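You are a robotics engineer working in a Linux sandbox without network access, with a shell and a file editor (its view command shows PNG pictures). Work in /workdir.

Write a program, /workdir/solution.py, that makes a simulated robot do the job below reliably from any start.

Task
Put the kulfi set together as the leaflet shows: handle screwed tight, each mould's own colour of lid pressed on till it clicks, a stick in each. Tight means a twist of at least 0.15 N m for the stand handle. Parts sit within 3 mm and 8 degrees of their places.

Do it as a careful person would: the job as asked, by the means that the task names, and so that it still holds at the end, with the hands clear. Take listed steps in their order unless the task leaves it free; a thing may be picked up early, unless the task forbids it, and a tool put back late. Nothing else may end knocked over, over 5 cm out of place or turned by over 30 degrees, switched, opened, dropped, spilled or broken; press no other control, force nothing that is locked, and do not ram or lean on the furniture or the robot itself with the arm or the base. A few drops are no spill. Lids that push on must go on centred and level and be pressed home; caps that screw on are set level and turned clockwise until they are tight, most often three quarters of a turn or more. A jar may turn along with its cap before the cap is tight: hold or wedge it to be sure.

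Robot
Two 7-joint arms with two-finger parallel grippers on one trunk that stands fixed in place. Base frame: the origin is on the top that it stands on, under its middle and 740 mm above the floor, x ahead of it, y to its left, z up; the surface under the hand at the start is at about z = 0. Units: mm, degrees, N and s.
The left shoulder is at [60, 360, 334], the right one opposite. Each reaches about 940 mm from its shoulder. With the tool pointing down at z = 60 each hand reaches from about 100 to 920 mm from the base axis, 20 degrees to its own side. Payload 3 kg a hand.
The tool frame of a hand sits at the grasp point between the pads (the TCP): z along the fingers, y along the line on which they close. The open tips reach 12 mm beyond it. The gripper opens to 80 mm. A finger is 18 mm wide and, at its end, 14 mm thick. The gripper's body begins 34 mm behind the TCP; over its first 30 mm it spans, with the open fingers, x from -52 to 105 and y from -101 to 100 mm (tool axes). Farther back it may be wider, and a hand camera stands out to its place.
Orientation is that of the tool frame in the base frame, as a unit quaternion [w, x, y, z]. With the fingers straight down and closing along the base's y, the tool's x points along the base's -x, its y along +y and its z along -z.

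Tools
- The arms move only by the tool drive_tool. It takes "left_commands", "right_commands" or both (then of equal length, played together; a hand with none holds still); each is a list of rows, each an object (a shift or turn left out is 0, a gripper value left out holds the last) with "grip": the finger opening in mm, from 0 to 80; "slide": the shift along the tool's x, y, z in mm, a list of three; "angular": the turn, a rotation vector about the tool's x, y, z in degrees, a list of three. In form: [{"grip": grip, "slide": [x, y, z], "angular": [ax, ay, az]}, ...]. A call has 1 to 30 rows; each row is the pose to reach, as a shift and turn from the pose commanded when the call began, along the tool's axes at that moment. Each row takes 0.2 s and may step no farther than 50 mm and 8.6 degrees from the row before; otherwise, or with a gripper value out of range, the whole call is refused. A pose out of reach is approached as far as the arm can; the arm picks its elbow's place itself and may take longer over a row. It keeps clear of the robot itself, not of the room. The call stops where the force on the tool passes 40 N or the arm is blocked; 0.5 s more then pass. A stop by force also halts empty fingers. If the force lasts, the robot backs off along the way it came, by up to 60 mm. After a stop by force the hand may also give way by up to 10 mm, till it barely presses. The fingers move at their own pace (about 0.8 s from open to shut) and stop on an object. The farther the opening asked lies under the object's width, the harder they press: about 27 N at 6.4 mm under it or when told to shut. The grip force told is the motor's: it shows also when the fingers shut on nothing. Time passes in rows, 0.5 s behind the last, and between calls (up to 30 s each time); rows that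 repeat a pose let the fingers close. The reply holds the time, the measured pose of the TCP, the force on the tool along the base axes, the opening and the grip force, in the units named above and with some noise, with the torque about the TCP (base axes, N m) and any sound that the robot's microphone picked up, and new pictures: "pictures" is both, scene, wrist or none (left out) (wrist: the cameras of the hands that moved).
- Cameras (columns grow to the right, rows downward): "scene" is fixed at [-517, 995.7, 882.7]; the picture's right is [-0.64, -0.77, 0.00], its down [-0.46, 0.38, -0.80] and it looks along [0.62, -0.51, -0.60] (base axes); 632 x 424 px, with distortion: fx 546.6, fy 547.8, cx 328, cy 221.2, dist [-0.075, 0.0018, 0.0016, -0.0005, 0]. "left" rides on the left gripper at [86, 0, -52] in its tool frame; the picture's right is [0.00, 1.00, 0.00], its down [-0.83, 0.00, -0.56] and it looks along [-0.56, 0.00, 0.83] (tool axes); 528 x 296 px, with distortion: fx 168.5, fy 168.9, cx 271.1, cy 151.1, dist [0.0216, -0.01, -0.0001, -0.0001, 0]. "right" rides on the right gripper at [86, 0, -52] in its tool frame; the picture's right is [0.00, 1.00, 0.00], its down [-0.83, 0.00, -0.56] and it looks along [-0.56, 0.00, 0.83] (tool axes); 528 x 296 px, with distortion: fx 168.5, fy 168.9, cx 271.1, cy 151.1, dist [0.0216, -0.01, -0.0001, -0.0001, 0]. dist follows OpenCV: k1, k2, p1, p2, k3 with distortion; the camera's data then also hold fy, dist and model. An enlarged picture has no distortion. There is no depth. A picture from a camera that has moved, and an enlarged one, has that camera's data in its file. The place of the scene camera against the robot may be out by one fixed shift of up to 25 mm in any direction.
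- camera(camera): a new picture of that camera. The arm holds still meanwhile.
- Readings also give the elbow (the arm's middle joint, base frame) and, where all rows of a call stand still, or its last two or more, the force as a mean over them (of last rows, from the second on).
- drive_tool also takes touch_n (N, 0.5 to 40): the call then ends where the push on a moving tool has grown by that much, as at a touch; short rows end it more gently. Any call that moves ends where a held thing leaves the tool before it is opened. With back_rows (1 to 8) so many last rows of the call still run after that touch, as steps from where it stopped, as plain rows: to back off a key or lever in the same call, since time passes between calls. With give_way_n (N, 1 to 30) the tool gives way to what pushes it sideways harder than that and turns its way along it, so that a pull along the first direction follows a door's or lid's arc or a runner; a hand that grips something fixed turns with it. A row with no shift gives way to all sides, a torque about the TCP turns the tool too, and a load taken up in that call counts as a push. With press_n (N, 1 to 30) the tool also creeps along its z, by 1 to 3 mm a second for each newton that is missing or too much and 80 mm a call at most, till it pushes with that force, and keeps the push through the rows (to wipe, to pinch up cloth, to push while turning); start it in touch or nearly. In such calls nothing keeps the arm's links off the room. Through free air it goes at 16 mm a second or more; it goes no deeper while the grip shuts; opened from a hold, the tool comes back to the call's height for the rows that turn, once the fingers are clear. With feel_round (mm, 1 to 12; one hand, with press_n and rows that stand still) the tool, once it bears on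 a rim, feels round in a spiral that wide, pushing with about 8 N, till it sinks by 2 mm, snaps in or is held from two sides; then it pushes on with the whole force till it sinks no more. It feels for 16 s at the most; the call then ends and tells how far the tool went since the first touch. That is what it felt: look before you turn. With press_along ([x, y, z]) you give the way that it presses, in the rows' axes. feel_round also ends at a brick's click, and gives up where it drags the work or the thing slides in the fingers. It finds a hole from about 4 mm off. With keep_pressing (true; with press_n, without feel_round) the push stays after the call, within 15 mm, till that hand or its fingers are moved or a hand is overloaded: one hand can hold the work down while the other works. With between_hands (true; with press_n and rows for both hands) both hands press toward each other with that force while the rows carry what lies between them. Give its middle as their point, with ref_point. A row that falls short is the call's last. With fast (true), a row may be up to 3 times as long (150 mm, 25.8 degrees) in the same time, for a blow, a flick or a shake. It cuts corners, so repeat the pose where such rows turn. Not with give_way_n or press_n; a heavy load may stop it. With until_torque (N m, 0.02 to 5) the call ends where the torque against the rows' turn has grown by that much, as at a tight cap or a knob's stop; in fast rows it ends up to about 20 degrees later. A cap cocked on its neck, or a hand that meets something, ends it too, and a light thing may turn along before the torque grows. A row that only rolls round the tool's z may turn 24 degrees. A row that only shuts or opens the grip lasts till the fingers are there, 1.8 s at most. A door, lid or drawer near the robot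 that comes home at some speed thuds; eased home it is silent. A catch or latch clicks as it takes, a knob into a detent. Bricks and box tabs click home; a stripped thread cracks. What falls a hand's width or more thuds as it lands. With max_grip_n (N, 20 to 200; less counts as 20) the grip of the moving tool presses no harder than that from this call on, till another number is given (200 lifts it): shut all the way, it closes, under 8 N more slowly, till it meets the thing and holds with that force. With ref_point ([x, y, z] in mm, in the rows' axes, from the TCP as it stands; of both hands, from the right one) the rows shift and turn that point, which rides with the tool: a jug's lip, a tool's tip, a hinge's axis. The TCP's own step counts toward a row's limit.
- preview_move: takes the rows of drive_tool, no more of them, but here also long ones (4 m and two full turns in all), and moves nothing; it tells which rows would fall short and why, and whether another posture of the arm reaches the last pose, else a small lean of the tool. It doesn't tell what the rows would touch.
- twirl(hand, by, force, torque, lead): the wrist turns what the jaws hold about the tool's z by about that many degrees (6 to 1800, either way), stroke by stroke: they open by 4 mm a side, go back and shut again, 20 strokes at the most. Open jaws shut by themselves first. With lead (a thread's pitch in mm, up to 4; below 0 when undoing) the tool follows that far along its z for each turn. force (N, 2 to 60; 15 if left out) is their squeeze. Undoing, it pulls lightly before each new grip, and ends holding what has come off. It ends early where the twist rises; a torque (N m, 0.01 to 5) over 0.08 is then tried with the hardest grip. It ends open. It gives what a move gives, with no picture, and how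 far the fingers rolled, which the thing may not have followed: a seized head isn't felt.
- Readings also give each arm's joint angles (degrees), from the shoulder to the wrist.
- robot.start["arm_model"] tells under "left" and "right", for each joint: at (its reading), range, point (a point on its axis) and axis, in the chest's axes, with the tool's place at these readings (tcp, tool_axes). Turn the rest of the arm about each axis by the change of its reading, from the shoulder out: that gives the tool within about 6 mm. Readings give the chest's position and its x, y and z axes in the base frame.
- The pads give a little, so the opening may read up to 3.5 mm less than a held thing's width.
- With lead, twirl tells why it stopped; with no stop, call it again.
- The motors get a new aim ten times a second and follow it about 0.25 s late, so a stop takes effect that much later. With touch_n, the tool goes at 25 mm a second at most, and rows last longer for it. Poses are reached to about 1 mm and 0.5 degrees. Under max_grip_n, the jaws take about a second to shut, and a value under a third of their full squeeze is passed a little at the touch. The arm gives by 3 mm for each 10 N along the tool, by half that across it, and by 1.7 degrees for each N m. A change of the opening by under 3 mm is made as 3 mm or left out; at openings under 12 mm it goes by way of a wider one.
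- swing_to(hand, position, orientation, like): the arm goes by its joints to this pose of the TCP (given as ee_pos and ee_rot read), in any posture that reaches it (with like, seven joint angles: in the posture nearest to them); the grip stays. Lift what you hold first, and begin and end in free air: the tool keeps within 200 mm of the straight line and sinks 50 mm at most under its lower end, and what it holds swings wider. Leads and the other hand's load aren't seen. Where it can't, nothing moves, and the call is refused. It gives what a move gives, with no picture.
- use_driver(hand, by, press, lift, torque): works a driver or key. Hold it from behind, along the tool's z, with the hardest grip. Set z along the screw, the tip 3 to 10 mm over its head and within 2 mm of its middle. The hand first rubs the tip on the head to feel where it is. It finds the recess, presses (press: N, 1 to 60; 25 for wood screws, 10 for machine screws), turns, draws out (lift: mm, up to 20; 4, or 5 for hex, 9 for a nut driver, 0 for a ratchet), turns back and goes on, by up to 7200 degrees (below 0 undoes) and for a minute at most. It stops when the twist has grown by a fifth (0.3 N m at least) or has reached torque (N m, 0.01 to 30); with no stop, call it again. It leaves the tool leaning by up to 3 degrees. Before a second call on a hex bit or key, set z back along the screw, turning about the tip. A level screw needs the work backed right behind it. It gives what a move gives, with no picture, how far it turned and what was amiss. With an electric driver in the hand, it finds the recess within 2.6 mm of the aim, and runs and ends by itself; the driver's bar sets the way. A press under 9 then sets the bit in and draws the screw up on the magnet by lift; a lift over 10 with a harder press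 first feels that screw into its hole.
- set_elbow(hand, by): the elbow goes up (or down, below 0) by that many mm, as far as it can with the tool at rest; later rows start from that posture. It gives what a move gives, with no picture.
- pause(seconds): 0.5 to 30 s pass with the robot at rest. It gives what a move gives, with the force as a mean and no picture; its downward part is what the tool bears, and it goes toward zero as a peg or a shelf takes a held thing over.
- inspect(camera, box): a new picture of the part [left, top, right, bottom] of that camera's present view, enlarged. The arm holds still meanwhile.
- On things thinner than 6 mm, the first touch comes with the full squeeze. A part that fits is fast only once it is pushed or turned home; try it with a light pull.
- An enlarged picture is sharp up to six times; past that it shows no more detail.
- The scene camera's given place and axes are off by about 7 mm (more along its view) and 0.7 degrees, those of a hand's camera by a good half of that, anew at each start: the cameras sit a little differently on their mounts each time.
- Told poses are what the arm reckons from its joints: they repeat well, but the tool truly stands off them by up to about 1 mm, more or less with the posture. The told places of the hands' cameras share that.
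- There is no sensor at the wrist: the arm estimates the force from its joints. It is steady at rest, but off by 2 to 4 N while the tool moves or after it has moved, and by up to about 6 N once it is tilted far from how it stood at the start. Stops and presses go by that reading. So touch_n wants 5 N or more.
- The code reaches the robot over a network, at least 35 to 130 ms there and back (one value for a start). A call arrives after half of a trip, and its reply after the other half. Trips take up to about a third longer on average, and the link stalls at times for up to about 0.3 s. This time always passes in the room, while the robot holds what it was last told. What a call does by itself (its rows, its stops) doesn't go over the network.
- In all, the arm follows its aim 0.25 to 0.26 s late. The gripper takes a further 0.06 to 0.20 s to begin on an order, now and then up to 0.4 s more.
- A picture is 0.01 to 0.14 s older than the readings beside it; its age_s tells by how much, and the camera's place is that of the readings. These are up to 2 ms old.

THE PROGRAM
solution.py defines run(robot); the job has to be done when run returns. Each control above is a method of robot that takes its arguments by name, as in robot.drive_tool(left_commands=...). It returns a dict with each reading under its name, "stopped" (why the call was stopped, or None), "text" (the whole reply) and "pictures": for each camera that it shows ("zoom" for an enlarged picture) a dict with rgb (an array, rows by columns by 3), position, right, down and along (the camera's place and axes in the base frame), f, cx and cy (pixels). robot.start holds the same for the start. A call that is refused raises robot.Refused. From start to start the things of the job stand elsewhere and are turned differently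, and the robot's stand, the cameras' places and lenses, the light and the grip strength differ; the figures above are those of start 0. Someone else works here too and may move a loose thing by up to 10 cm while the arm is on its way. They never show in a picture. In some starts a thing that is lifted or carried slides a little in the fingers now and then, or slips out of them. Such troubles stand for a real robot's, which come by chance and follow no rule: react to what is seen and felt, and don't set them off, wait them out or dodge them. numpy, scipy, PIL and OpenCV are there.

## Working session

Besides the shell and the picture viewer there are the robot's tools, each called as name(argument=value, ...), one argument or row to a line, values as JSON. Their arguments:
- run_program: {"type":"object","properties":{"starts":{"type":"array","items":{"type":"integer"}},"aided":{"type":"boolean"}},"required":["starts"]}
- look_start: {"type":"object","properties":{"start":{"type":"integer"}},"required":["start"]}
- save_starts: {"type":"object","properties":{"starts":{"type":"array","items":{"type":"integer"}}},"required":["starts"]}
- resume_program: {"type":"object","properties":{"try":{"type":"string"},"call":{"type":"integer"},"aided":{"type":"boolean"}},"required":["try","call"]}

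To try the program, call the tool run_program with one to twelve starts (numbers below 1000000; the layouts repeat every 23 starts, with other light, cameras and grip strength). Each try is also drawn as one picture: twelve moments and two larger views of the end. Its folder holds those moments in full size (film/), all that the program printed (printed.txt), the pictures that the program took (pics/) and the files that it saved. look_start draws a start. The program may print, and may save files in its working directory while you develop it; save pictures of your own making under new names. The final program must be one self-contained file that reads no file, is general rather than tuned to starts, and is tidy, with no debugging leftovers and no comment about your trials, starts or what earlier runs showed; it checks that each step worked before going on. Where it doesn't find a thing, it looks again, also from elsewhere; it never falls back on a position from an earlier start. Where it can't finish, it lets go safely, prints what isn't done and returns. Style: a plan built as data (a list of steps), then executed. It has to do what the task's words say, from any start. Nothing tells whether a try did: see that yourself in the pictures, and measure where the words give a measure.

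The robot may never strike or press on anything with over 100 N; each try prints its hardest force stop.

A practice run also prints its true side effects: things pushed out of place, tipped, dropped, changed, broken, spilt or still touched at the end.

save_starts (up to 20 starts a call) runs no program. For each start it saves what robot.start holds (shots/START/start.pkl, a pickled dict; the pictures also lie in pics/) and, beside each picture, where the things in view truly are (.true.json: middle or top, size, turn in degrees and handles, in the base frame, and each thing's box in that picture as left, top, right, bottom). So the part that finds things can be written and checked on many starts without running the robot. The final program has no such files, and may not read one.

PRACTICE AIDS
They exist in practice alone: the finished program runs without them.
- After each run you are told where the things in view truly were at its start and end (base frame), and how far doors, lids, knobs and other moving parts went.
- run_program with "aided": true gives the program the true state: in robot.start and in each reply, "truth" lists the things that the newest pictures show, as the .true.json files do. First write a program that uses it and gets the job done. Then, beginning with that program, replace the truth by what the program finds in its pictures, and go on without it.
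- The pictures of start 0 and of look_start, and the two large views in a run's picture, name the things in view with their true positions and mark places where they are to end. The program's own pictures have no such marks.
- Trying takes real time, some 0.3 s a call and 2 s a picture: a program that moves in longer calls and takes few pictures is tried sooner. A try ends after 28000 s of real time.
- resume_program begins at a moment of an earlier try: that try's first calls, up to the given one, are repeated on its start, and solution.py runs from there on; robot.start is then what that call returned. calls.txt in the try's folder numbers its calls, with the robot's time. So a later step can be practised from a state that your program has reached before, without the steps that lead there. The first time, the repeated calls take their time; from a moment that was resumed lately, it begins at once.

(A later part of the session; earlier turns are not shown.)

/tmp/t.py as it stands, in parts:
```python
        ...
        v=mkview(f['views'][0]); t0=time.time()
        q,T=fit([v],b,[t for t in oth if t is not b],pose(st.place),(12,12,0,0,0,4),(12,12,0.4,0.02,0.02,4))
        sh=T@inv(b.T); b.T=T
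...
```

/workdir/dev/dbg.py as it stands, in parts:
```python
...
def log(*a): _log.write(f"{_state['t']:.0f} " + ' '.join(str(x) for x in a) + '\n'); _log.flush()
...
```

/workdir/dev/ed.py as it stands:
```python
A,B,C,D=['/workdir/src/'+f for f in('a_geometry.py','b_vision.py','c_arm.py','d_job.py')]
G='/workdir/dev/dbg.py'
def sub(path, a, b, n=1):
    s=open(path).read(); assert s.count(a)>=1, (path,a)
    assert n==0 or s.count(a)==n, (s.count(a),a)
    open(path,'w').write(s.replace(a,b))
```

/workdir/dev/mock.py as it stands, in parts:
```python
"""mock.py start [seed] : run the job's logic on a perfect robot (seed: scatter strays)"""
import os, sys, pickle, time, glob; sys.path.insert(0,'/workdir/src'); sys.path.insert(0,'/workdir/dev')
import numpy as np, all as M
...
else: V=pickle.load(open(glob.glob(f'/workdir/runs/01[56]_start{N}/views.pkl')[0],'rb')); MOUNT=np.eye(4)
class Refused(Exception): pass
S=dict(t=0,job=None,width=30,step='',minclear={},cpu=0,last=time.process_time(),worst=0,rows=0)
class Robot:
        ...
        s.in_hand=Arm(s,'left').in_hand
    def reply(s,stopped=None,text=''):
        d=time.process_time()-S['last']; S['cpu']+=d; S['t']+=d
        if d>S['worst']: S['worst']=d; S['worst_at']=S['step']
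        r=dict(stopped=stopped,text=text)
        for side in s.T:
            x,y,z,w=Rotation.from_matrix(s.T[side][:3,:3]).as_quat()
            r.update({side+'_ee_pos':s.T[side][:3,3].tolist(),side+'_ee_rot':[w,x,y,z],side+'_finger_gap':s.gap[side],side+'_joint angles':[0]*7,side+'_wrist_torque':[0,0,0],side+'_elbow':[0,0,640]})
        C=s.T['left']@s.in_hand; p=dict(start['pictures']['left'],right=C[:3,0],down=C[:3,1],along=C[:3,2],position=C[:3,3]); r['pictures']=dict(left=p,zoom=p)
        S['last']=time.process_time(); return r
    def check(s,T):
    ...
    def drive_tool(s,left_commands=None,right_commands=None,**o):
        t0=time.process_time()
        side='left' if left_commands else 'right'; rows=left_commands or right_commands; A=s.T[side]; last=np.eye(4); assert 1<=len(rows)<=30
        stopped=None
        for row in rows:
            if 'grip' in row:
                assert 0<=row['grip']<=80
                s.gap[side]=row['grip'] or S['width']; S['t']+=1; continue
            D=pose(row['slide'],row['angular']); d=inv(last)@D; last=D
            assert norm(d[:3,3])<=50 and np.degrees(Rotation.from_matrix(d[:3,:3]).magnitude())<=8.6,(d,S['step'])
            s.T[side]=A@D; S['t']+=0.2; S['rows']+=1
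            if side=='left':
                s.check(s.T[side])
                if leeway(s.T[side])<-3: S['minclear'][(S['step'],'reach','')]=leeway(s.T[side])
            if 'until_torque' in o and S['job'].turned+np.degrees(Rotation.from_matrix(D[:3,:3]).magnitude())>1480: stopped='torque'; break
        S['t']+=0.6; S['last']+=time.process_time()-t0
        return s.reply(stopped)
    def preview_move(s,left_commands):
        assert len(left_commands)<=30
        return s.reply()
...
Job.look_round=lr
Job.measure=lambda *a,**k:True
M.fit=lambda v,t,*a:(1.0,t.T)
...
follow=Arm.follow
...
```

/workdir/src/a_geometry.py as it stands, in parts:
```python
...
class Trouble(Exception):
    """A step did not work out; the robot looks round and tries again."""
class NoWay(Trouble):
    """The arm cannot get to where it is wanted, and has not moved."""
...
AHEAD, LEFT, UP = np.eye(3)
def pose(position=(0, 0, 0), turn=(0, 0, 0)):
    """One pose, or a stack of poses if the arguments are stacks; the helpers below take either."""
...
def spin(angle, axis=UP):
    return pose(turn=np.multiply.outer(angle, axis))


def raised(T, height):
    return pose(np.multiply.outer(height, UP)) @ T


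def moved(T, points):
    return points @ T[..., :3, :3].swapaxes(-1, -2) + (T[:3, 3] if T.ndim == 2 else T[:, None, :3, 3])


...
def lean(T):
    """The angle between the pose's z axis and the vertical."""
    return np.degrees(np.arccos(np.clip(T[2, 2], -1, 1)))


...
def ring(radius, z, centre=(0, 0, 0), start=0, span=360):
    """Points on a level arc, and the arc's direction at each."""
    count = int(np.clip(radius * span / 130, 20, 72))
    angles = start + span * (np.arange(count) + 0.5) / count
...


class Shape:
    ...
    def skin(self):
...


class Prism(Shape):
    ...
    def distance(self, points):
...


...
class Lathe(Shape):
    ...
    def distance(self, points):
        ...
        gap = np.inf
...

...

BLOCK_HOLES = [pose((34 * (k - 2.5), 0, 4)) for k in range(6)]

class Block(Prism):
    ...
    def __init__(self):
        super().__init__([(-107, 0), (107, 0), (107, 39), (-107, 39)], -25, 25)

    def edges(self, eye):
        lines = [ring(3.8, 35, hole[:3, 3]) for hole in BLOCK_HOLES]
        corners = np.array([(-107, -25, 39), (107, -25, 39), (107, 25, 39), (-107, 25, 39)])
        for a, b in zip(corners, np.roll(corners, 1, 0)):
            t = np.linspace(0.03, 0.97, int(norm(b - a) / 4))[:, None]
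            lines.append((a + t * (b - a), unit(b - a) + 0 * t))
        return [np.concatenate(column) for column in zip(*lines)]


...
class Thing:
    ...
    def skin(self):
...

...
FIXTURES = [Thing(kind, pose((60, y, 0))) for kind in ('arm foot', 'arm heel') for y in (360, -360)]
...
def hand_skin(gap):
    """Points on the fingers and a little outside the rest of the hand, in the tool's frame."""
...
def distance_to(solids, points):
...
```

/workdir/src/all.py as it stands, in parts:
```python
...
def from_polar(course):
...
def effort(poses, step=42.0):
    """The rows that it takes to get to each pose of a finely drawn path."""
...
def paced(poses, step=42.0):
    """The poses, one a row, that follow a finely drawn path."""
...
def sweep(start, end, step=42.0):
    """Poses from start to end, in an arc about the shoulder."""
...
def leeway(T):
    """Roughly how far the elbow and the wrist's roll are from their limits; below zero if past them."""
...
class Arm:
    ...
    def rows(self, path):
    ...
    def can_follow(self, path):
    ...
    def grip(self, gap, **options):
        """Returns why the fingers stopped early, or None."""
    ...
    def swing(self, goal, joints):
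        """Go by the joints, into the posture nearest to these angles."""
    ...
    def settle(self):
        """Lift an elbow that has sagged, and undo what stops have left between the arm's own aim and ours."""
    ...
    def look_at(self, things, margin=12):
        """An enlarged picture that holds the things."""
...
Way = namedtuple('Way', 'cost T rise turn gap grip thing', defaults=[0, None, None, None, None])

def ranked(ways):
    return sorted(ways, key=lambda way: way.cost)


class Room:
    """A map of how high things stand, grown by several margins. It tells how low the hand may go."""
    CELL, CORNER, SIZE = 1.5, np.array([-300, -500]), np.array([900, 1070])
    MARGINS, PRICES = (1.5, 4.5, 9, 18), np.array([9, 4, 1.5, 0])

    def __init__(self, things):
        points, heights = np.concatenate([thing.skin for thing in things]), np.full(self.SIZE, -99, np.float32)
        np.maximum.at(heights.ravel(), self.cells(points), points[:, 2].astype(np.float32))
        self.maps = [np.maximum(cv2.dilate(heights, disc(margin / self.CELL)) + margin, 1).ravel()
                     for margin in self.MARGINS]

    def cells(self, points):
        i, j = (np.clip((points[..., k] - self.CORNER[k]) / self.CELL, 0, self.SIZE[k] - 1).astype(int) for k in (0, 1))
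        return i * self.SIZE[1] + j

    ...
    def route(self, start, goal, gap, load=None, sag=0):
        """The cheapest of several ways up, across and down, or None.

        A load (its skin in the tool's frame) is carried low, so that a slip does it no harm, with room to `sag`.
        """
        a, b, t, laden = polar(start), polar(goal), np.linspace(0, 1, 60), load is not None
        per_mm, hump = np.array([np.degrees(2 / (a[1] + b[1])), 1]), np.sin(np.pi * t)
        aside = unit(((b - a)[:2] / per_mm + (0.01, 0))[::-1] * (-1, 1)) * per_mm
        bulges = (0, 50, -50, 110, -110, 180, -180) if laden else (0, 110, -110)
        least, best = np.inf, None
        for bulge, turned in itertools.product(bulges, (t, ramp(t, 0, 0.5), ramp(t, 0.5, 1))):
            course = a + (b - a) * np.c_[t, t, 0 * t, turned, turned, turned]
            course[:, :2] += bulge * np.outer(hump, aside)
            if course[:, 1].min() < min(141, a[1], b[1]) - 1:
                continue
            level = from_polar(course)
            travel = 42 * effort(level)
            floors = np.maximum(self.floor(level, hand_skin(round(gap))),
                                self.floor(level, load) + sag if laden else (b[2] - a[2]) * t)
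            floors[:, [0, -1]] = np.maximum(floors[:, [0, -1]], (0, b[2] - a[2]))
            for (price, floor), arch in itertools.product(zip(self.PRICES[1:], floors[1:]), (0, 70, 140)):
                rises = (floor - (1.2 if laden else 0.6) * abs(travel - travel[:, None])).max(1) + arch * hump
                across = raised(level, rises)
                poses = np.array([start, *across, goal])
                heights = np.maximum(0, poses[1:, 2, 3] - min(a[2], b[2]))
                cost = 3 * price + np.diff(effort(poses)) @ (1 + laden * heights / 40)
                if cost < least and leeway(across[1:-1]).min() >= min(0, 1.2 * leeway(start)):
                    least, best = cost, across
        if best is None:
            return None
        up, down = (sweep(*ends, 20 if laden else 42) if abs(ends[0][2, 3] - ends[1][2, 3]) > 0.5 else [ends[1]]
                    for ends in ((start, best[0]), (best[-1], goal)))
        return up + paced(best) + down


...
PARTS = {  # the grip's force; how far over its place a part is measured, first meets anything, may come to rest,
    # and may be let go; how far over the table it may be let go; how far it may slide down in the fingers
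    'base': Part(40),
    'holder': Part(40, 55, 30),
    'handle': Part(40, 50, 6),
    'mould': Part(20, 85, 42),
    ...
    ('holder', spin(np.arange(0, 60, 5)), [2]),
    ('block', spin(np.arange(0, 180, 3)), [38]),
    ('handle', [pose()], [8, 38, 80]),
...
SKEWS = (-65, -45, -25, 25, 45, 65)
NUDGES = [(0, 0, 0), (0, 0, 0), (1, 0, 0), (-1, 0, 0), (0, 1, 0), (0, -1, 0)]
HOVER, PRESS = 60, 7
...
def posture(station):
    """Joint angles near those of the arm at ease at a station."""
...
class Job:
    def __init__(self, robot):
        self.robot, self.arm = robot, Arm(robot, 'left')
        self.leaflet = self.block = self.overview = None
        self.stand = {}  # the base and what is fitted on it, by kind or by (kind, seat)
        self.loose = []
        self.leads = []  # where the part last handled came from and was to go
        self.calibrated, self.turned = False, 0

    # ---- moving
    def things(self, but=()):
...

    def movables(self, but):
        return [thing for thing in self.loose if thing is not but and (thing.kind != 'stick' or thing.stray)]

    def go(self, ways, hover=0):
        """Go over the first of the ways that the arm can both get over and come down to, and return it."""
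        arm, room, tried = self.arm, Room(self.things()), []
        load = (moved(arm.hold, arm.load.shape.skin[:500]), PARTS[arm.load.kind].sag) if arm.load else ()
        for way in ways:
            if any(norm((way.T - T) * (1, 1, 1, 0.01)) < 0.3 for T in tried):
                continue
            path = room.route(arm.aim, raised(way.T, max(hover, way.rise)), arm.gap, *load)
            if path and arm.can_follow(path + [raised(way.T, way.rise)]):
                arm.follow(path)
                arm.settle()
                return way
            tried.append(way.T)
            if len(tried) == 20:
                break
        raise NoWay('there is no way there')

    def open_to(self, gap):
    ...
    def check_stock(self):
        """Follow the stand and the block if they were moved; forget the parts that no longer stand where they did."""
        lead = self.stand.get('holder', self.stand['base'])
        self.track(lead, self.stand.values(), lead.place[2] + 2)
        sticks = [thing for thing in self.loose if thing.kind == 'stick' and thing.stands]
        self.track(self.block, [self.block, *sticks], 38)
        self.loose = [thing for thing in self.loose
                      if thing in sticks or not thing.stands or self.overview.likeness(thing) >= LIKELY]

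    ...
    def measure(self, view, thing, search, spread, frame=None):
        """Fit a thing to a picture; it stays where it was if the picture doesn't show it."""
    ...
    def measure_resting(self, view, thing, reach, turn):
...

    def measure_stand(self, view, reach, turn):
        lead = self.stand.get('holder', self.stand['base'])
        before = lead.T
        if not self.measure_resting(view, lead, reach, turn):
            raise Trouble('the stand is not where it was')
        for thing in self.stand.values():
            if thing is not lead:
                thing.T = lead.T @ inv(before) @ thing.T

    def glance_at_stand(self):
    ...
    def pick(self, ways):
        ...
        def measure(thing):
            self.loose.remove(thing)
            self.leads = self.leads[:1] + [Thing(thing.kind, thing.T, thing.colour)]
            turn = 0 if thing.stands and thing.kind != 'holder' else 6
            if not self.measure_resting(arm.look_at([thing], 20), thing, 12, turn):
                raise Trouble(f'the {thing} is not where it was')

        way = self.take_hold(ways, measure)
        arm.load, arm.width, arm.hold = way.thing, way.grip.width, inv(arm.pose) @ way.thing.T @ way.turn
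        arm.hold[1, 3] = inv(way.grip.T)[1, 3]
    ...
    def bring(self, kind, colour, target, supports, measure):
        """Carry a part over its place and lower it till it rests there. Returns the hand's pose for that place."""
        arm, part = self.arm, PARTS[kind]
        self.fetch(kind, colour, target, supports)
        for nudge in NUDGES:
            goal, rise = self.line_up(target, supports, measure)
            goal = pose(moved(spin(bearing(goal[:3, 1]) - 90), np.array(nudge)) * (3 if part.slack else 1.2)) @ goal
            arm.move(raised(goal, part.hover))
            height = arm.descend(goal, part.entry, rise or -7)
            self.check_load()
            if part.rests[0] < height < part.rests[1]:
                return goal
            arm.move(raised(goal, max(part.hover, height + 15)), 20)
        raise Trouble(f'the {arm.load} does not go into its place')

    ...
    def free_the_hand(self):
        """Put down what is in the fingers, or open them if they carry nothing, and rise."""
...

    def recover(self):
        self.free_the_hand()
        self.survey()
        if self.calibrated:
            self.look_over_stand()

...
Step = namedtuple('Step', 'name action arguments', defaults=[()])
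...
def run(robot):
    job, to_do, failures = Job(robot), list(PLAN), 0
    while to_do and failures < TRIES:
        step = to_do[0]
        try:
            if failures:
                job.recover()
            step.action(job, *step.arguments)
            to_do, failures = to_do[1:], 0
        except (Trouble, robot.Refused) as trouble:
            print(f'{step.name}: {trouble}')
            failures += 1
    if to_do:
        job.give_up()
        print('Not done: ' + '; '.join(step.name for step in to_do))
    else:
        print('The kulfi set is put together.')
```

View /tmp/a.png

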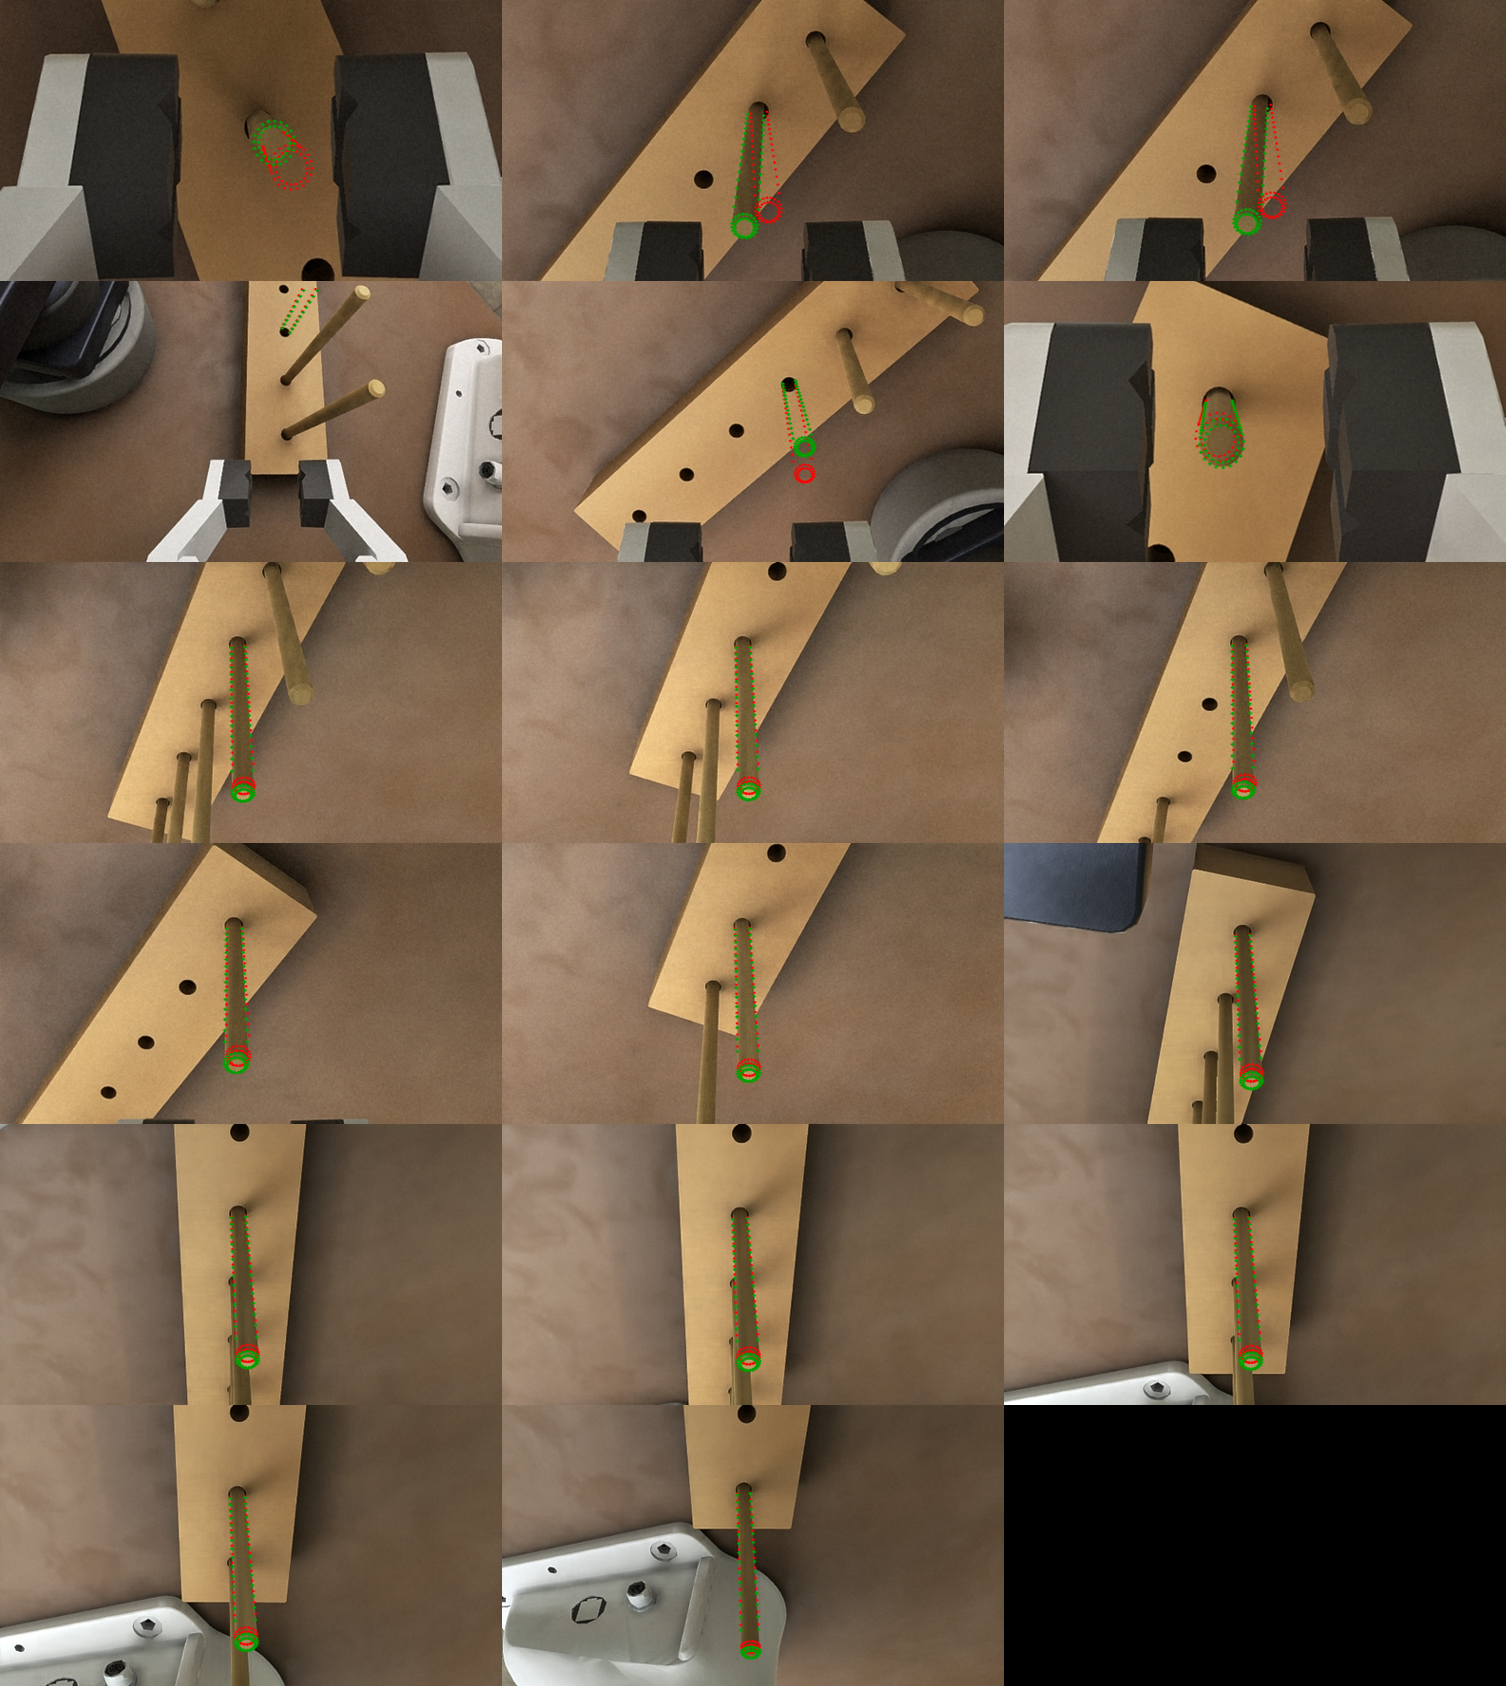

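```bash
cd /workdir && sed -i 's/(12,12,0.4,0.02,0.02,4))/(12,12,5,0.02,0.02,4))/' /tmp/t.py && python3 /tmp/t.py | cut -c1-70 | awk '{print $1,$2,$3,$7,$8,$9,$10,$11,$12}' | sed -n '1,3p;9,26p' | column -c 200
```

```text
bash: column: command not found
```

```bash
cd /workdir && python3 /tmp/t.py | cut -c1-72 | sed -n '1,3p;9,26p'
```

```text
025_start2 152 0.79 0.77 old 0.81 [ 0.4 -4.  -1. ] lean 0.8 [-131.4  131
025_start2 163 0.79 0.82 old 0.86 [ 0.3 -3.3 -0.7] lean 0.9 [-98.  138.4
025_start2 167 0.84 0.78 old 0.83 [-0.  -3.2 -0.9] lean 0.9 [-65.3 145.8
024_start0 72 0.74 0.76 old 0.79 [ 1.7 -2.2 -1. ] lean 1.0 [81.6 97.7 65
024_start0 76 0.81 0.62 old 0.61 [ 3.3 -2.1 -0.8] lean 0.9 [75.  65.6 65
024_start0 80 0.82 0.78 old 0.80 [ 0.8 -2.1 -1.1] lean 1.0 [ 89.5 130.7 
024_start0 84 0.83 0.73 old 0.74 [-0.1 -2.1 -1.1] lean 0.8 [ 97.5 163.7 
024_start0 88 0.82 0.59 old 0.64 [-1.2 -2.2 -1.4] lean 0.6 [105.3 196.7 
024_start0 92 0.75 0.52 old 0.56 [-2.3 -1.7  0.8] lean 0.6 [112.8 230.1 
024_start9 101 0.78 0.80 old 0.80 [ 1.1 -0.4 -2.2] lean 1.7 [182.8  14.7
024_start9 105 0.83 0.78 old 0.76 [ 1.6 -0.2 -2.1] lean 1.5 [174.5 -17.9
024_start9 109 0.84 0.80 old 0.83 [ 0.4 -0.1 -2.5] lean 1.6 [190.9  47.9
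024_start9 113 0.85 0.79 old 0.76 [-0.3  0.7 -2.2] lean 1.5 [198.9  81.6
024_start9 117 0.80 0.73 old 0.66 [ 2.2 -0.4 -2. ] lean 1.4 [166.3 -50.8
024_start9 121 0.84 0.70 old 0.64 [ 2.9 -0.7 -1.8] lean 1.2 [157.9 -83.9
024_start14 70 0.81 0.83 old 0.85 [ 1.6 -2.2 -0.9] lean 1.6 [108.2 -53.6
024_start14 92 0.88 0.79 old 0.79 [ 1.5 -2.7 -1.2] lean 1.4 [106.3 -87.9
024_start14 96 0.89 0.77 old 0.77 [ 1.6 -2.8 -1.1] lean 1.4 [ 104.5 -121
024_start14 100 0.88 0.77 old 0.79 [ 1.3 -2.7 -1. ] lean 1.4 [ 102.5 -15
024_start14 104 0.85 0.86 old 0.81 [ 1.7 -2.7 -0.8] lean 1.3 [ 101.  -18
024_start14 108 0.83 0.57 old 0.55 [ 1.4 -2.5 -1. ] lean 1.9 [  99.  -22
```

```bash
cd /workdir && python3 - <<'E'
import sys; sys.path.insert(0,'/workdir/dev')
from ed import *
sub(A, "BLOCK_HOLES = [pose((34 * (k - 2.5), 0, 4)) for k in range(6)]", "BLOCK_HOLES = [pose((34 * (k - 2.5), 0, 5)) for k in range(6)]")
sub(A, "(107, 39), (-107, 39)]", "(107, 38), (-107, 38)]")
sub(A, "ring(3.8, 35, hole", "ring(3.8, 33, hole")
sub(A, "[(-107, -25, 39), (107, -25, 39), (107, 25, 39), (-107, 25, 39)]", "[(-107, -25, 38), (107, -25, 38), (107, 25, 38), (-107, 25, 38)]")

# ---- job
sub(D, '''    def measure_stand(self, view, reach, turn):
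        lead = self.stand.get('holder', self.stand['base'])
        before = lead.T
        if not self.measure_resting(view, lead, reach, turn):
            raise Trouble('the stand is not where it was')
        for thing in self.stand.values():
            if thing is not lead:
                thing.T = lead.T @ inv(before) @ thing.T
''', '''    def measure_group(self, view, lead, group, reach, turn):
        """Measure a resting thing, and move the rest of its group along with it."""
        before = lead.T
        if not self.measure_resting(view, lead, reach, turn):
            raise Trouble(f'the {lead} is not where it was')
        for thing in group:
            if thing is not lead:
                thing.T = lead.T @ inv(before) @ thing.T

    def measure_stand(self, view, reach, turn):
        self.measure_group(view, self.stand.get('holder', self.stand['base']), self.stand.values(), reach, turn)

    def measure_in_block(self, view, stick):
        """A stick either stands straight in its hole or leans on the rim. Returns whether it is seen."""
        self.measure_group(view, self.block, [stick, *filter(self.in_block, self.loose)], 12, 4)
        stick.T = hole = min(self.block.T @ BLOCK_HOLES, key=lambda T: stick.distance(T[:3, 3]))
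        seen = self.measure(view, stick, (0, 0, 0, 3.5, 3.5, 0), (0.3, 0.3, 0.4, 2, 2, 0.01), raised(hole, 16))
        stick.T = hole if lean(stick.T) < 2 else stick.T
        return seen
''')
sub(D, '''    def movables(self, but):
        return [thing for thing in self.loose if thing is not but and (thing.kind != 'stick' or thing.stray)]
''', '''    def in_block(self, thing):
        return thing.kind == 'stick' and thing.stands and self.block.distance(thing.place + 10 * UP) < 0

    def movables(self, but):
        return [thing for thing in self.loose if thing is not but and not self.in_block(thing)]
''')
sub(D, '''        sticks = [thing for thing in self.loose if thing.kind == 'stick' and thing.stands]
''', '''        sticks = list(filter(self.in_block, self.loose))
''')
sub(D, '''            self.loose.remove(thing)
            self.leads = self.leads[:1] + [Thing(thing.kind, thing.T, thing.colour)]
            turn = 0 if thing.stands and thing.kind != 'holder' else 6
            if not self.measure_resting(arm.look_at([thing], 20), thing, 12, turn):
                raise Trouble(f'the {thing} is not where it was')
''', '''            self.loose.remove(thing)
            self.leads = self.leads[:1] + [thing]
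            view, turn = arm.look_at([thing], 20), 0 if thing.stands and thing.kind != 'holder' else 6
            if not (self.measure_in_block(view, thing) if self.in_block(thing)
                    else self.measure_resting(view, thing, 12, turn)):
                raise Trouble(f'the {thing} is not where it was')
            self.leads[-1] = Thing(thing.kind, thing.T, thing.colour)
''')
sub(D, '''        arm, room, tried = self.arm, Room(self.things()), []
        load = (moved(arm.hold, arm.load.shape.skin[:500]), PARTS[arm.load.kind].sag) if arm.load else ()
        for way in ways:
            if any(norm((way.T - T) * (1, 1, 1, 0.01)) < 0.3 for T in tried):
                continue
            path = room.route(arm.aim, raised(way.T, max(hover, way.rise)), arm.gap, *load)
            if path and arm.can_follow(path + [raised(way.T, way.rise)]):
                arm.follow(path)
                arm.settle()
                return way
            tried.append(way.T)
            if len(tried) == 20:
                break
        raise NoWay('there is no way there')
''', '''        arm, room = self.arm, Room(self.things())
        load = (moved(arm.hold, arm.load.shape.skin[:500]), PARTS[arm.load.kind].sag) if arm.load else ()
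        for way in itertools.islice(varied(ways, self.failed_ways), 30):
            path = room.route(arm.aim, raised(way.T, max(hover, way.rise)), arm.gap, *load)
            if path and arm.can_follow(path + [raised(way.T, way.rise)]):
                self.last_way = way
                arm.follow(path)
                arm.settle()
                return way
        raise NoWay('there is no way there')
''')
sub(D, '''        self.calibrated, self.turned = False, 0
''', '''        self.last_way, self.failed_ways = None, []
        self.calibrated, self.turned = False, 0
''')
sub(D, '''    def recover(self):
        self.free_the_hand()
''', '''    def recover(self):
        self.failed_ways += [self.last_way] if self.last_way else []
        self.free_the_hand()
''')
sub(D, '''            to_do, failures = to_do[1:], 0
''', '''            to_do, failures, job.failed_ways = to_do[1:], 0, []
''')
sub(D, "NUDGES = [(0, 0, 0), (0, 0, 0), (1, 0, 0), (-1, 0, 0), (0, 1, 0), (0, -1, 0)]", "NUDGES = [0 * AHEAD, 0 * AHEAD, AHEAD, -AHEAD, LEFT, -LEFT, 2 * AHEAD, -2 * AHEAD]")
sub(D, "np.array(nudge))", "nudge)")

sub(C, '''def ranked(ways):
    return sorted(ways, key=lambda way: way.cost)
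''', '''def ranked(ways):
    return sorted(ways, key=lambda way: way.cost)


def varied(ways, failed):
    """The ways in their order, but for those much like an earlier one; those like a failed one come last."""
    def among(way, others):
        return any(norm((way.T - other.T) * (1, 1, 1, 0.01)) < 0.3 for other in others)

    taken, last = [], []
    for way in ways:
        if among(way, failed):
            last.append(way)
        elif not among(way, taken):
            taken.append(way)
            yield way
    yield from last
''')
sub(C, '''        A load (its skin in the tool's frame) is carried low, so that a slip does it no harm, with room to `sag`.
        """''', '''        A load (its skin in the tool's frame) is carried low, so that a slip does it no harm, with room to `sag`.
        The arm cuts corners, so the way stays level for a stretch before and after a thing, and is slow where tight.
        """''')
sub(C, '''            for (price, floor), arch in itertools.product(zip(self.PRICES[1:], floors[1:]), (0, 70, 140)):
                rises = (floor - (1.2 if laden else 0.6) * abs(travel - travel[:, None])).max(1) + arch * hump
                across = raised(level, rises)
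                poses = np.array([start, *across, goal])
                heights = np.maximum(0, poses[1:, 2, 3] - min(a[2], b[2]))
                cost = 3 * price + np.diff(effort(poses)) @ (1 + laden * heights / 40)
                if cost < least and leeway(across[1:-1]).min() >= min(0, 1.2 * leeway(start)):
                    least, best = cost, across
        if best is None:
            return None
        up, down = (sweep(*ends, 20 if laden else 42) if abs(ends[0][2, 3] - ends[1][2, 3]) > 0.5 else [ends[1]]
                    for ends in ((start, best[0]), (best[-1], goal)))
        return up + paced(best) + down
''', '''            drops = (1.0 if laden else 0.6) * np.maximum(0, abs(travel - travel[:, None]) - 30)
            for (price, step, floor), arch in itertools.product(zip((45, 15, 0), (14, 28, 42), floors[1:]), (0, 70, 140)):
                across = raised(level, (floor - drops).max(1) + arch * hump)
                poses = np.array([start, *across, goal])
                heights = np.maximum(0, poses[1:, 2, 3] - min(a[2], b[2]))
                cost = price + np.diff(effort(poses)) @ (1 + laden * heights / 40)
                if cost < least and heights.max() < 380 and leeway(across[1:-1]).min() >= min(0, 1.2 * leeway(start)):
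                    least, best, pace = cost, across, step
        if best is None:
            return None
        up, down = (sweep(*ends, 20 if laden else 42) if abs(ends[0][2, 3] - ends[1][2, 3]) > 0.5 else [ends[1]]
                    for ends in ((start, best[0]), (best[-1], goal)))
        return up + paced(best, pace) + down
''')
# mock: lagging path
sub('/workdir/dev/mock.py', '''            s.T[side]=A@D; S['t']+=0.2; S['rows']+=1
            if side=='left':
                s.check(s.T[side])
''', '''            prev=s.T[side]; s.T[side]=A@D; S['t']+=0.2; S['rows']+=1
            if side=='left':
                def mix(P,Q,f): return pose(P[:3,3]+f*(Q-P)[:3,3],(Rotation.from_matrix(P[:3,:3])*Rotation.from_rotvec(f*Rotation.from_matrix(P[:3,:3].T@Q[:3,:3]).as_rotvec())).as_rotvec(degrees=True))
                for f in (0.5,1): lag=mix(lag,mix(prev,s.T[side],f),LAG); (f==1 or norm(d[:3,3])>15) and s.check(lag)
''')
sub('/workdir/dev/mock.py', "        stopped=None\n", "        stopped=None; lag=A\n")
sub('/workdir/dev/mock.py', "class Refused(Exception): pass", "LAG=float(os.environ.get('LAG',0.4))\nclass Refused(Exception): pass")
sub('/workdir/dev/mock.py', "Job.measure=lambda *a,**k:True", "Job.measure=lambda *a,**k:True")
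E
dev/build 1; cat dev/mockall; time dev/mockall 0 2 11 10 0
```

```text
1734 src/all.py
#!/bin/bash
# mockall seed starts...
cd /workdir; s=$1; shift; printf '%s\n' "$@" | OMP_NUM_THREADS=1 xargs -P 2 -I{} sh -c "python3 dev/mock.py {} $s > /tmp/mock_{}.txt 2>&1"; for n in "$@"; do tail -${TAIL:-12} /tmp/mock_$n.txt | cut -c1-500; done
    ~~~~~~~~~~~^^^^^^^^^^^^^^^^^^^^^
  File "/workdir/src/all.py", line 1484, in find_parts
    raise Trouble('the leaflet, the sticks or the base is not to be seen')
all.Trouble: the leaflet, the sticks or the base is not to be seen

During handling of the above exception, another exception occurred:

Traceback (most recent call last):
  File "/workdir/dev/mock.py", line 150, in <module>
    th=job.arm.load or [t for t in job.loose if t.stray][-1]; job.arm.load=None
                       ~~~~~~~~~~~~~~~~~~~~~~~~~~~~~~~~~^^^^
IndexError: list index out of range
    ~~~~~~~~~~~^^^^^^^^^^^^^^^^^^^^^
  File "/workdir/src/all.py", line 1484, in find_parts
    raise Trouble('the leaflet, the sticks or the base is not to be seen')
all.Trouble: the leaflet, the sticks or the base is not to be seen

During handling of the above exception, another exception occurred:

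Traceback (most recent call last):
  File "/workdir/dev/mock.py", line 150, in <module>
    th=job.arm.load or [t for t in job.loose if t.stray][-1]; job.arm.load=None
                       ~~~~~~~~~~~~~~~~~~~~~~~~~~~~~~~~~^^^^
IndexError: list index out of range
    ~~~~~~~~~~~^^^^^^^^^^^^^^^^^^^^^
  File "/workdir/src/all.py", line 1484, in find_parts
    raise Trouble('the leaflet, the sticks or the base is not to be seen')
all.Trouble: the leaflet, the sticks or the base is not to be seen

During handling of the above exception, another exception occurred:

Traceback (most recent call last):
  File "/workdir/dev/mock.py", line 150, in <module>
    th=job.arm.load or [t for t in job.loose if t.stray][-1]; job.arm.load=None
                       ~~~~~~~~~~~~~~~~~~~~~~~~~~~~~~~~~^^^^
IndexError: list index out of range
    ~~~~~~~~~~~^^^^^^^^^^^^^^^^^^^^^
  File "/workdir/src/all.py", line 1484, in find_parts
    raise Trouble('the leaflet, the sticks or the base is not to be seen')
all.Trouble: the leaflet, the sticks or the base is not to be seen

During handling of the above exception, another exception occurred:

Traceback (most recent call last):
  File "/workdir/dev/mock.py", line 150, in <module>
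    th=job.arm.load or [t for t in job.loose if t.stray][-1]; job.arm.load=None
                       ~~~~~~~~~~~~~~~~~~~~~~~~~~~~~~~~~^^^^
IndexError: list index out of range
real	1m2.569s
user	1m57.845s
sys	0m3.494s
```

```bash
cd /workdir && python3 - <<'E'
import sys; sys.path.insert(0,'/workdir/dev')
from ed import *
sub(D, "('block', spin(np.arange(0, 180, 3)), [38])", "('block', spin(np.arange(0, 180, 3)), [37])")
sub(D, "[self.block, *sticks], 38)", "[self.block, *sticks], 37)")
E
dev/build 1; time dev/mockall 0 2 11 10 0
```

```text
1734 src/all.py
2 t=1023 cpu=35 worst 4.7 at calibrate the camera rows 3256 stand [414. 204.   0.] {'slips': 0, 'set': 3, 'room': 0, 'slide': 1, 'fail': 0} {}
FAIL 11 0 put a stick in lid 2 | there is no way there | None
FAIL 11 0 put a stick in lid 4 | there is no way there | None
11 t=1149 cpu=71 worst 12.3 at put a stick in lid 4 rows 3517 stand [444. 330.   0.] {'slips': 0, 'set': 4, 'room': 1, 'slide': 1, 'fail': 2} {}
    ~~^^^^^^
  File "/workdir/src/all.py", line 1398, in make_room
    raise Trouble(f'the {thing} cannot be taken')
all.Trouble: the stick cannot be taken

During handling of the above exception, another exception occurred:

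Traceback (most recent call last):
  File "/workdir/dev/mock.py", line 150, in <module>
    th=job.arm.load or [t for t in job.loose if t.stray][-1]; job.arm.load=None
                       ~~~~~~~~~~~~~~~~~~~~~~~~~~~~~~~~~^^^^
IndexError: list index out of range
0 t=947 cpu=28 worst 3.7 at calibrate the camera rows 2993 stand [426. 408.   0.] {'slips': 0, 'set': 1, 'room': 0, 'slide': 2, 'fail': 0} {}
real	2m28.260s
user	4m33.158s
sys	0m2.239s
```

```bash
cd /workdir && (OMP_NUM_THREADS=1 python3 dev/mock.py 11 0 v > /tmp/m11.txt 2>&1 & OMP_NUM_THREADS=1 python3 dev/mock.py 10 0 v > /tmp/m10.txt 2>&1; wait); sed -n '/put a stick in lid 1/,$p' /tmp/m11.txt | cut -c1-150 | head -60; echo; sed -n '/put a stick in lid 1/,$p' /tmp/m10.txt | cut -c1-150 | head -50
```

```text
put a stick in lid 1
    go [-111.  246.  109.  -12.    0.   18.] cost 190.9 rise 0.0 0 t=747
    go [-12. 365. 115. -90.   0.  18.] cost 4.0 rise 16.8 None t=774
put a stick in lid 2
    go [-106.  219.  109.  -53.    0.   36.] cost 192.3 rise 0.0 0 t=798
   at [-106.  219.  165.  -53.    0.   36.] load stick 45 ways
     None [-11. 419. 115. -19.   0.  36.] 5 lee 226 210
     None [-11. 419. 115. -25.   0.  36.] 5 lee 231 215
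     None [-11. 419. 115. -31.   0.  36.] 5 lee 236 221
     None [-11. 419. 115. -37.   0.  36.] 5 lee 229 227
     None [-11. 419. 115. -43.   0.  36.] 5 lee 222 235
     None [-11. 419. 115. -49.   0.  36.] 5 lee 213 228
  trouble there is no way there
    go [-119.  351.  105. -138.    0.   36.] cost 12.6 rise 0.0 None t=824
   set down stick [-111.   54.   62.] 0
   at [-119.  351.  230. -138.    0.   36.] load None 1 ways
     None [-62. 340. 320. -70.   0.  20.] 0 lee 128 128
    go [-62. 340. 320.   0.   0.  35.] cost 0.0 rise 0.0 None t=842
    go [-40. 400. 320.   0.   0.  15.] cost 0.0 rise 0.0 None t=846
    go [  5. 340. 320.   0.   0.  38.] cost 0.0 rise 0.0 None t=849
    go [ 30. 400. 320.   0.   0.  15.] cost 0.0 rise 0.0 None t=852
    go [ 70. 340. 320.   0.   0.  35.] cost 0.0 rise 0.0 None t=854
    go [ -5. 381. 159.   0.   0.  -0.] cost 5.4 rise 5.4 None t=859
   at [ -5. 381. 164.   0.   0.  -0.] load None 169 ways
     [-111.   54.   62.] [-119.  351.  104.   42.   -0.   -0.] 5 lee 46 47
     [-111.   54.   62.] [-119.  351.  104.   30.   -0.   -0.] 7 lee 46 47
     [-111.   54.   62.] [-119.  351.  104.   54.    0.   -0.] 8 lee 46 47
     [-111.   54.   62.] [-119.  351.  104.   30.   -0.   -9.] 8 lee 21 19
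     [-111.   54.   62.] [-119.  351.  104.   42.   -0.    9.] 9 lee 71 74
     [-111.   54.   62.] [-119.  351.  104.   54.    0.    9.] 9 lee 66 69
  make room stick
   at [ -5. 381. 164.   0.   0.  -0.] load None 428 ways
     [-111.   54.   62.] [-119.  351.  104.   41.    0.   -0.] 15 lee 46 47
     [-111.   54.   62.] [-119.  351.  104.   43.   -0.   -0.] 15 lee 46 47
     [-111.   54.   62.] [-119.  351.  104.   43.   -0.   -9.] 16 lee 25 24
     [-111.   54.   62.] [-119.  351.  104.   41.    0.   -9.] 16 lee 25 23
     [-111.   54.   62.] [-119.  351.  104.   31.   -0.   -9.] 16 lee 21 20
     [-111.   54.   62.] [-119.  351.  104.   29.    0.   -9.] 16 lee 21 19
  trouble there is no way there
FAIL 11 0 put a stick in lid 2 | there is no way there | None
    go [ 70. 340. 320.   0.   0.  35.] cost 0.0 rise 0.0 None t=873
    go [ 30. 400. 320.   0.   0.  15.] cost 0.0 rise 0.0 None t=876
    go [  5. 340. 320.   0.   0.  38.] cost 0.0 rise 0.0 None t=878
    go [-40. 400. 320.   0.   0.  15.] cost 0.0 rise 0.0 None t=881
    go [-62. 340. 320.   0.   0.  35.] cost 0.0 rise 0.0 None t=884
    go [-62. 340. 320. -70.   0.  20.] cost 0.0 rise 0.0 None t=887
    go [ -4. 381. 159. -30.   0.  -0.] cost 5.5 rise 5.4 None t=892
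    go [-69. 438.   3.   0.  -0.  36.] cost 15.9 rise 12.7 0 t=898
    go [ -10.  431.  114. -146.    0.  -54.] cost 7.8 rise 18.0 None t=913
put a stick in lid 3
    go [-100.  195.  109.  -35.    0.   45.] cost 192.2 rise 0.0 0 t=933
    go [  -4.  441.  115. -134.   -0.   45.] cost 12.3 rise 34.1 None t=956
put a stick in lid 4
    go [-91. 174. 109. -44.   0.  45.] cost 194.3 rise 0.0 0 t=973
   at [-91. 174. 165. -44.   0.  45.] load stick 37 ways
     None [  3. 412. 115.  27.  -0.  45.] 6 lee 179 179
     None [  3. 412. 115.  33.  -0.  45.] 6 lee 165 165
     None [  3. 412. 115.  39.  -0.  45.] 6 lee 152 152
     None [  3. 412. 115.  45.  -0.  45.] 6 lee 138 138
     None [  3. 412. 115.  51.  -0.  45.] 6 lee 124 124

put a stick in lid 1
    go [-109.  233.  109.  -41.    0.   27.] cost 196.0 rise 6.0 0 t=777
   at [-109.  233.  171.  -41.    0.   27.] load stick 43 ways
     None [-24. 375. 121. -66.   0.  27.] 4 lee 122 142
     None [-24. 375. 121. -72.   0.  27.] 4 lee 114 133
     None [-24. 375. 121. -78.   0.  27.] 4 lee 105 124
     None [-24. 375. 121. -84.   0.  27.] 4 lee 96 114
     None [-24. 375. 121. -90.   0.  27.] 4 lee 87 104
     None [-24. 375. 121. -36.   0.  27.] 4 lee 157 179
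  trouble there is no way there
    go [-118.  427.  111.  -54.    0.   27.] cost 6.8 rise 0.0 None t=800
   set down stick [-138.  -18.   62.] 0
    go [-62. 340. 320. -70.   0.  20.] cost 0.0 rise 0.0 None t=814
    go [-62. 340. 320.   0.   0.  35.] cost 0.0 rise 0.0 None t=819
    go [-40. 400. 320.   0.   0.  15.] cost 0.0 rise 0.0 None t=822
    go [  5. 340. 320.   0.   0.  38.] cost 0.0 rise 0.0 None t=825
    go [ 30. 400. 320.   0.   0.  15.] cost 0.0 rise 0.0 None t=827
    go [ 70. 340. 320.   0.   0.  35.] cost 0.0 rise 0.0 None t=830
    go [-15. 382. 159.   0.   0.  -0.] cost 5.1 rise 0.0 None t=836
    go [-118.  427.  104.  -66.    0.   27.] cost 12.7 rise 0.0 0 t=843
    go [-24. 375. 115. -66.  -0.  27.] cost 4.5 rise 17.4 None t=866
put a stick in lid 2
    go [-106.  201.  109.  -44.    0.   36.] cost 195.6 rise 0.0 0 t=889
    go [-21. 427. 115. -81.  -0.  36.] cost 6.1 rise 8.7 None t=913
put a stick in lid 3
    go [-103.  169.  109.  -47.    0.   45.] cost 195.2 rise 0.0 0 t=936
    go [ -13.  440.  115. -101.   -0.   45.] cost 10.1 rise 42.3 None t=957
put a stick in lid 4
   at [ -13.  440.  217. -101.   -0.   45.] load None 41 ways
     [-77.  57.  68.] [-114.  332.  109.   24.    0.   -0.] 188 lee 27 30
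     [-77.  57.  68.] [-114.  332.  109.   36.    0.   -0.] 188 lee 27 30
     [-57.  85.  68.] [-113.  299.  109.  -61.    0.    9.] 192 lee 12 16
     [-77.  57.  68.] [-114.  332.  109.   24.    0.   -9.] 192 lee 1 0
     [-37. 112.  68.] [-111.  266.  109.   -3.    0.   18.] 192 lee 28 35
     [-77.  57.  68.] [-114.  332.  109.   36.    0.   -9.] 193 lee 4 4
  make room stick
  trouble the stick cannot be taken
    go [-62. 340. 320. -70.   0.  20.] cost 0.0 rise 0.0 None t=978
    go [-62. 340. 320.   0.   0.  35.] cost 0.0 rise 0.0 None t=983
    go [-40. 400. 320.   0.   0.  15.] cost 0.0 rise 0.0 None t=985
    go [  5. 340. 320.   0.   0.  38.] cost 0.0 rise 0.0 None t=988
    go [ 30. 400. 320.   0.   0.  15.] cost 0.0 rise 0.0 None t=991
    go [ 70. 340. 320.   0.   0.  35.] cost 0.0 rise 0.0 None t=993
    go [-15. 382. 159.   0.   0.  -0.] cost 5.4 rise 5.2 None t=999
   at [-15. 382. 164.   0.   0.  -0.] load None 41 ways
     [-77.  57.  68.] [-114.  332.  109.   24.    0.   -0.] 188 lee 27 30
     [-77.  57.  68.] [-114.  332.  109.   36.    0.   -0.] 188 lee 27 30
     [-57.  85.  68.] [-113.  299.  109.  -61.    0.    9.] 192 lee 12 16
     [-77.  57.  68.] [-114.  332.  109.   24.    0.   -9.] 192 lee 1 0
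     [-37. 112.  68.] [-111.  266.  109.   -3.    0.   18.] 192 lee 28 35
```

```bash
cd /workdir && cat > /tmp/sc3.py <<'E'
def SCENARIO(plan):
    def test(job):
        arm = job.arm; S = (-40, 400, 320, 0, 0, 15)
        job.go([Way(0, from_polar(S))]); arm.swing(arm.aim, posture(S)); arm.grip(18)
        log(arm.joints); out = []
        skin = hand_skin(18)
        for r, z, yaw, tilt in itertools.product((170, 200, 230, 260), (220, 280, 340, 400, 460), (-135, -90, -45, 0, 45), (-30, -15, 0, 15, 30)):
            course = np.r_[np.linspace(S, (-60, r, z, yaw, 0, tilt), 15)[1:], np.linspace((-60, r, z, yaw, 0, tilt), (-135, r, z, yaw, 0, tilt), 16)[1:]]
            P = from_polar(course); clear = distance_to(FIXTURES, moved(P[13:], skin[::3])).min()
            if clear < 8 or leeway(P[13]) < -25: continue
            text = job.robot._r.preview_move(left_commands=arm.rows(P))['text']
            out.append((r, z, yaw, tilt, clear, leeway(P[13]), text))
        pickle.dump(out, open('gate.pkl', 'wb'))
    return [Step('park', Job.park_right_arm), Step('test', test)]
E
dev/build 2 /tmp/sc3.py
```

```text
1734 src/all.py
```

run_program(
  starts=[11],
  aided=true,
)

```text
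start 11: the program ran to its end; ended at 42 s after 219 calls; force stops 0; side effects: none; picture: runs/030_start11/film.png
truly, at the start (base frame, mm): kulfi stand base middle [356.0, 348.0, 37.0], turned -126.0 degrees; mould holder middle [459.0, 152.0, 11.0], turned -120.0 degrees; kulfi mould middle [412.0, 576.0, 43.0], turned -144.0 degrees; bamboo stick middle [112.0, 219.0, 67.0], turned -147.0 degrees; kulfi mould middle [460.0, 508.0, 43.0], turned -120.0 degrees; bamboo stick middle [84.0, 201.0, 67.0], turned -147.0 degrees; kulfi mould middle [564.0, 529.0, 43.0], turned -129.0 degrees; bamboo stick middle [55.0, 182.0, 67.0], turned -147.0 degrees; kulfi mould middle [710.0, 392.0, 43.0], turned -138.0 degrees; bamboo stick middle [26.0, 164.0, 67.0], turned -147.0 degrees; kulfi mould middle [618.0, 616.0, 43.0], turned -107.0 degrees; bamboo stick middle [-2.0, 146.0, 67.0], turned -147.0 degrees; kulfi mould middle [649.0, 465.0, 43.0], turned -102.0 degrees; bamboo stick middle [-31.0, 127.0, 67.0], turned -147.0 degrees; stand handle middle [490.0, 568.0, 44.0], turned -154.0 degrees; mould lid middle [215.0, 226.0, 10.0], turned -148.0 degrees
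truly, at the end (base frame, mm): kulfi stand base middle [356.0, 348.0, 37.0], turned -126.0 degrees; mould holder middle [459.0, 152.0, 11.0], turned -120.0 degrees; kulfi mould middle [412.0, 576.0, 43.0], turned -144.0 degrees; bamboo stick middle [112.0, 219.0, 67.0], turned -147.0 degrees; kulfi mould middle [460.0, 508.0, 43.0], turned -120.0 degrees; bamboo stick middle [84.0, 201.0, 67.0], turned -147.0 degrees; kulfi mould middle [564.0, 529.0, 43.0], turned -129.0 degrees; bamboo stick middle [55.0, 182.0, 67.0], turned -147.0 degrees; kulfi mould middle [710.0, 392.0, 43.0], turned -138.0 degrees; bamboo stick middle [26.0, 164.0, 67.0], turned -147.0 degrees; kulfi mould middle [618.0, 616.0, 43.0], turned -107.0 degrees; bamboo stick middle [-2.0, 146.0, 67.0], turned -147.0 degrees; kulfi mould middle [649.0, 465.0, 43.0], turned -102.0 degrees; bamboo stick middle [-31.0, 127.0, 67.0], turned -147.0 degrees; stand handle middle [490.0, 568.0, 44.0], turned -154.0 degrees; mould lid middle [215.0, 226.0, 10.0], turned -148.0 degrees
The kulfi set is put together.
```

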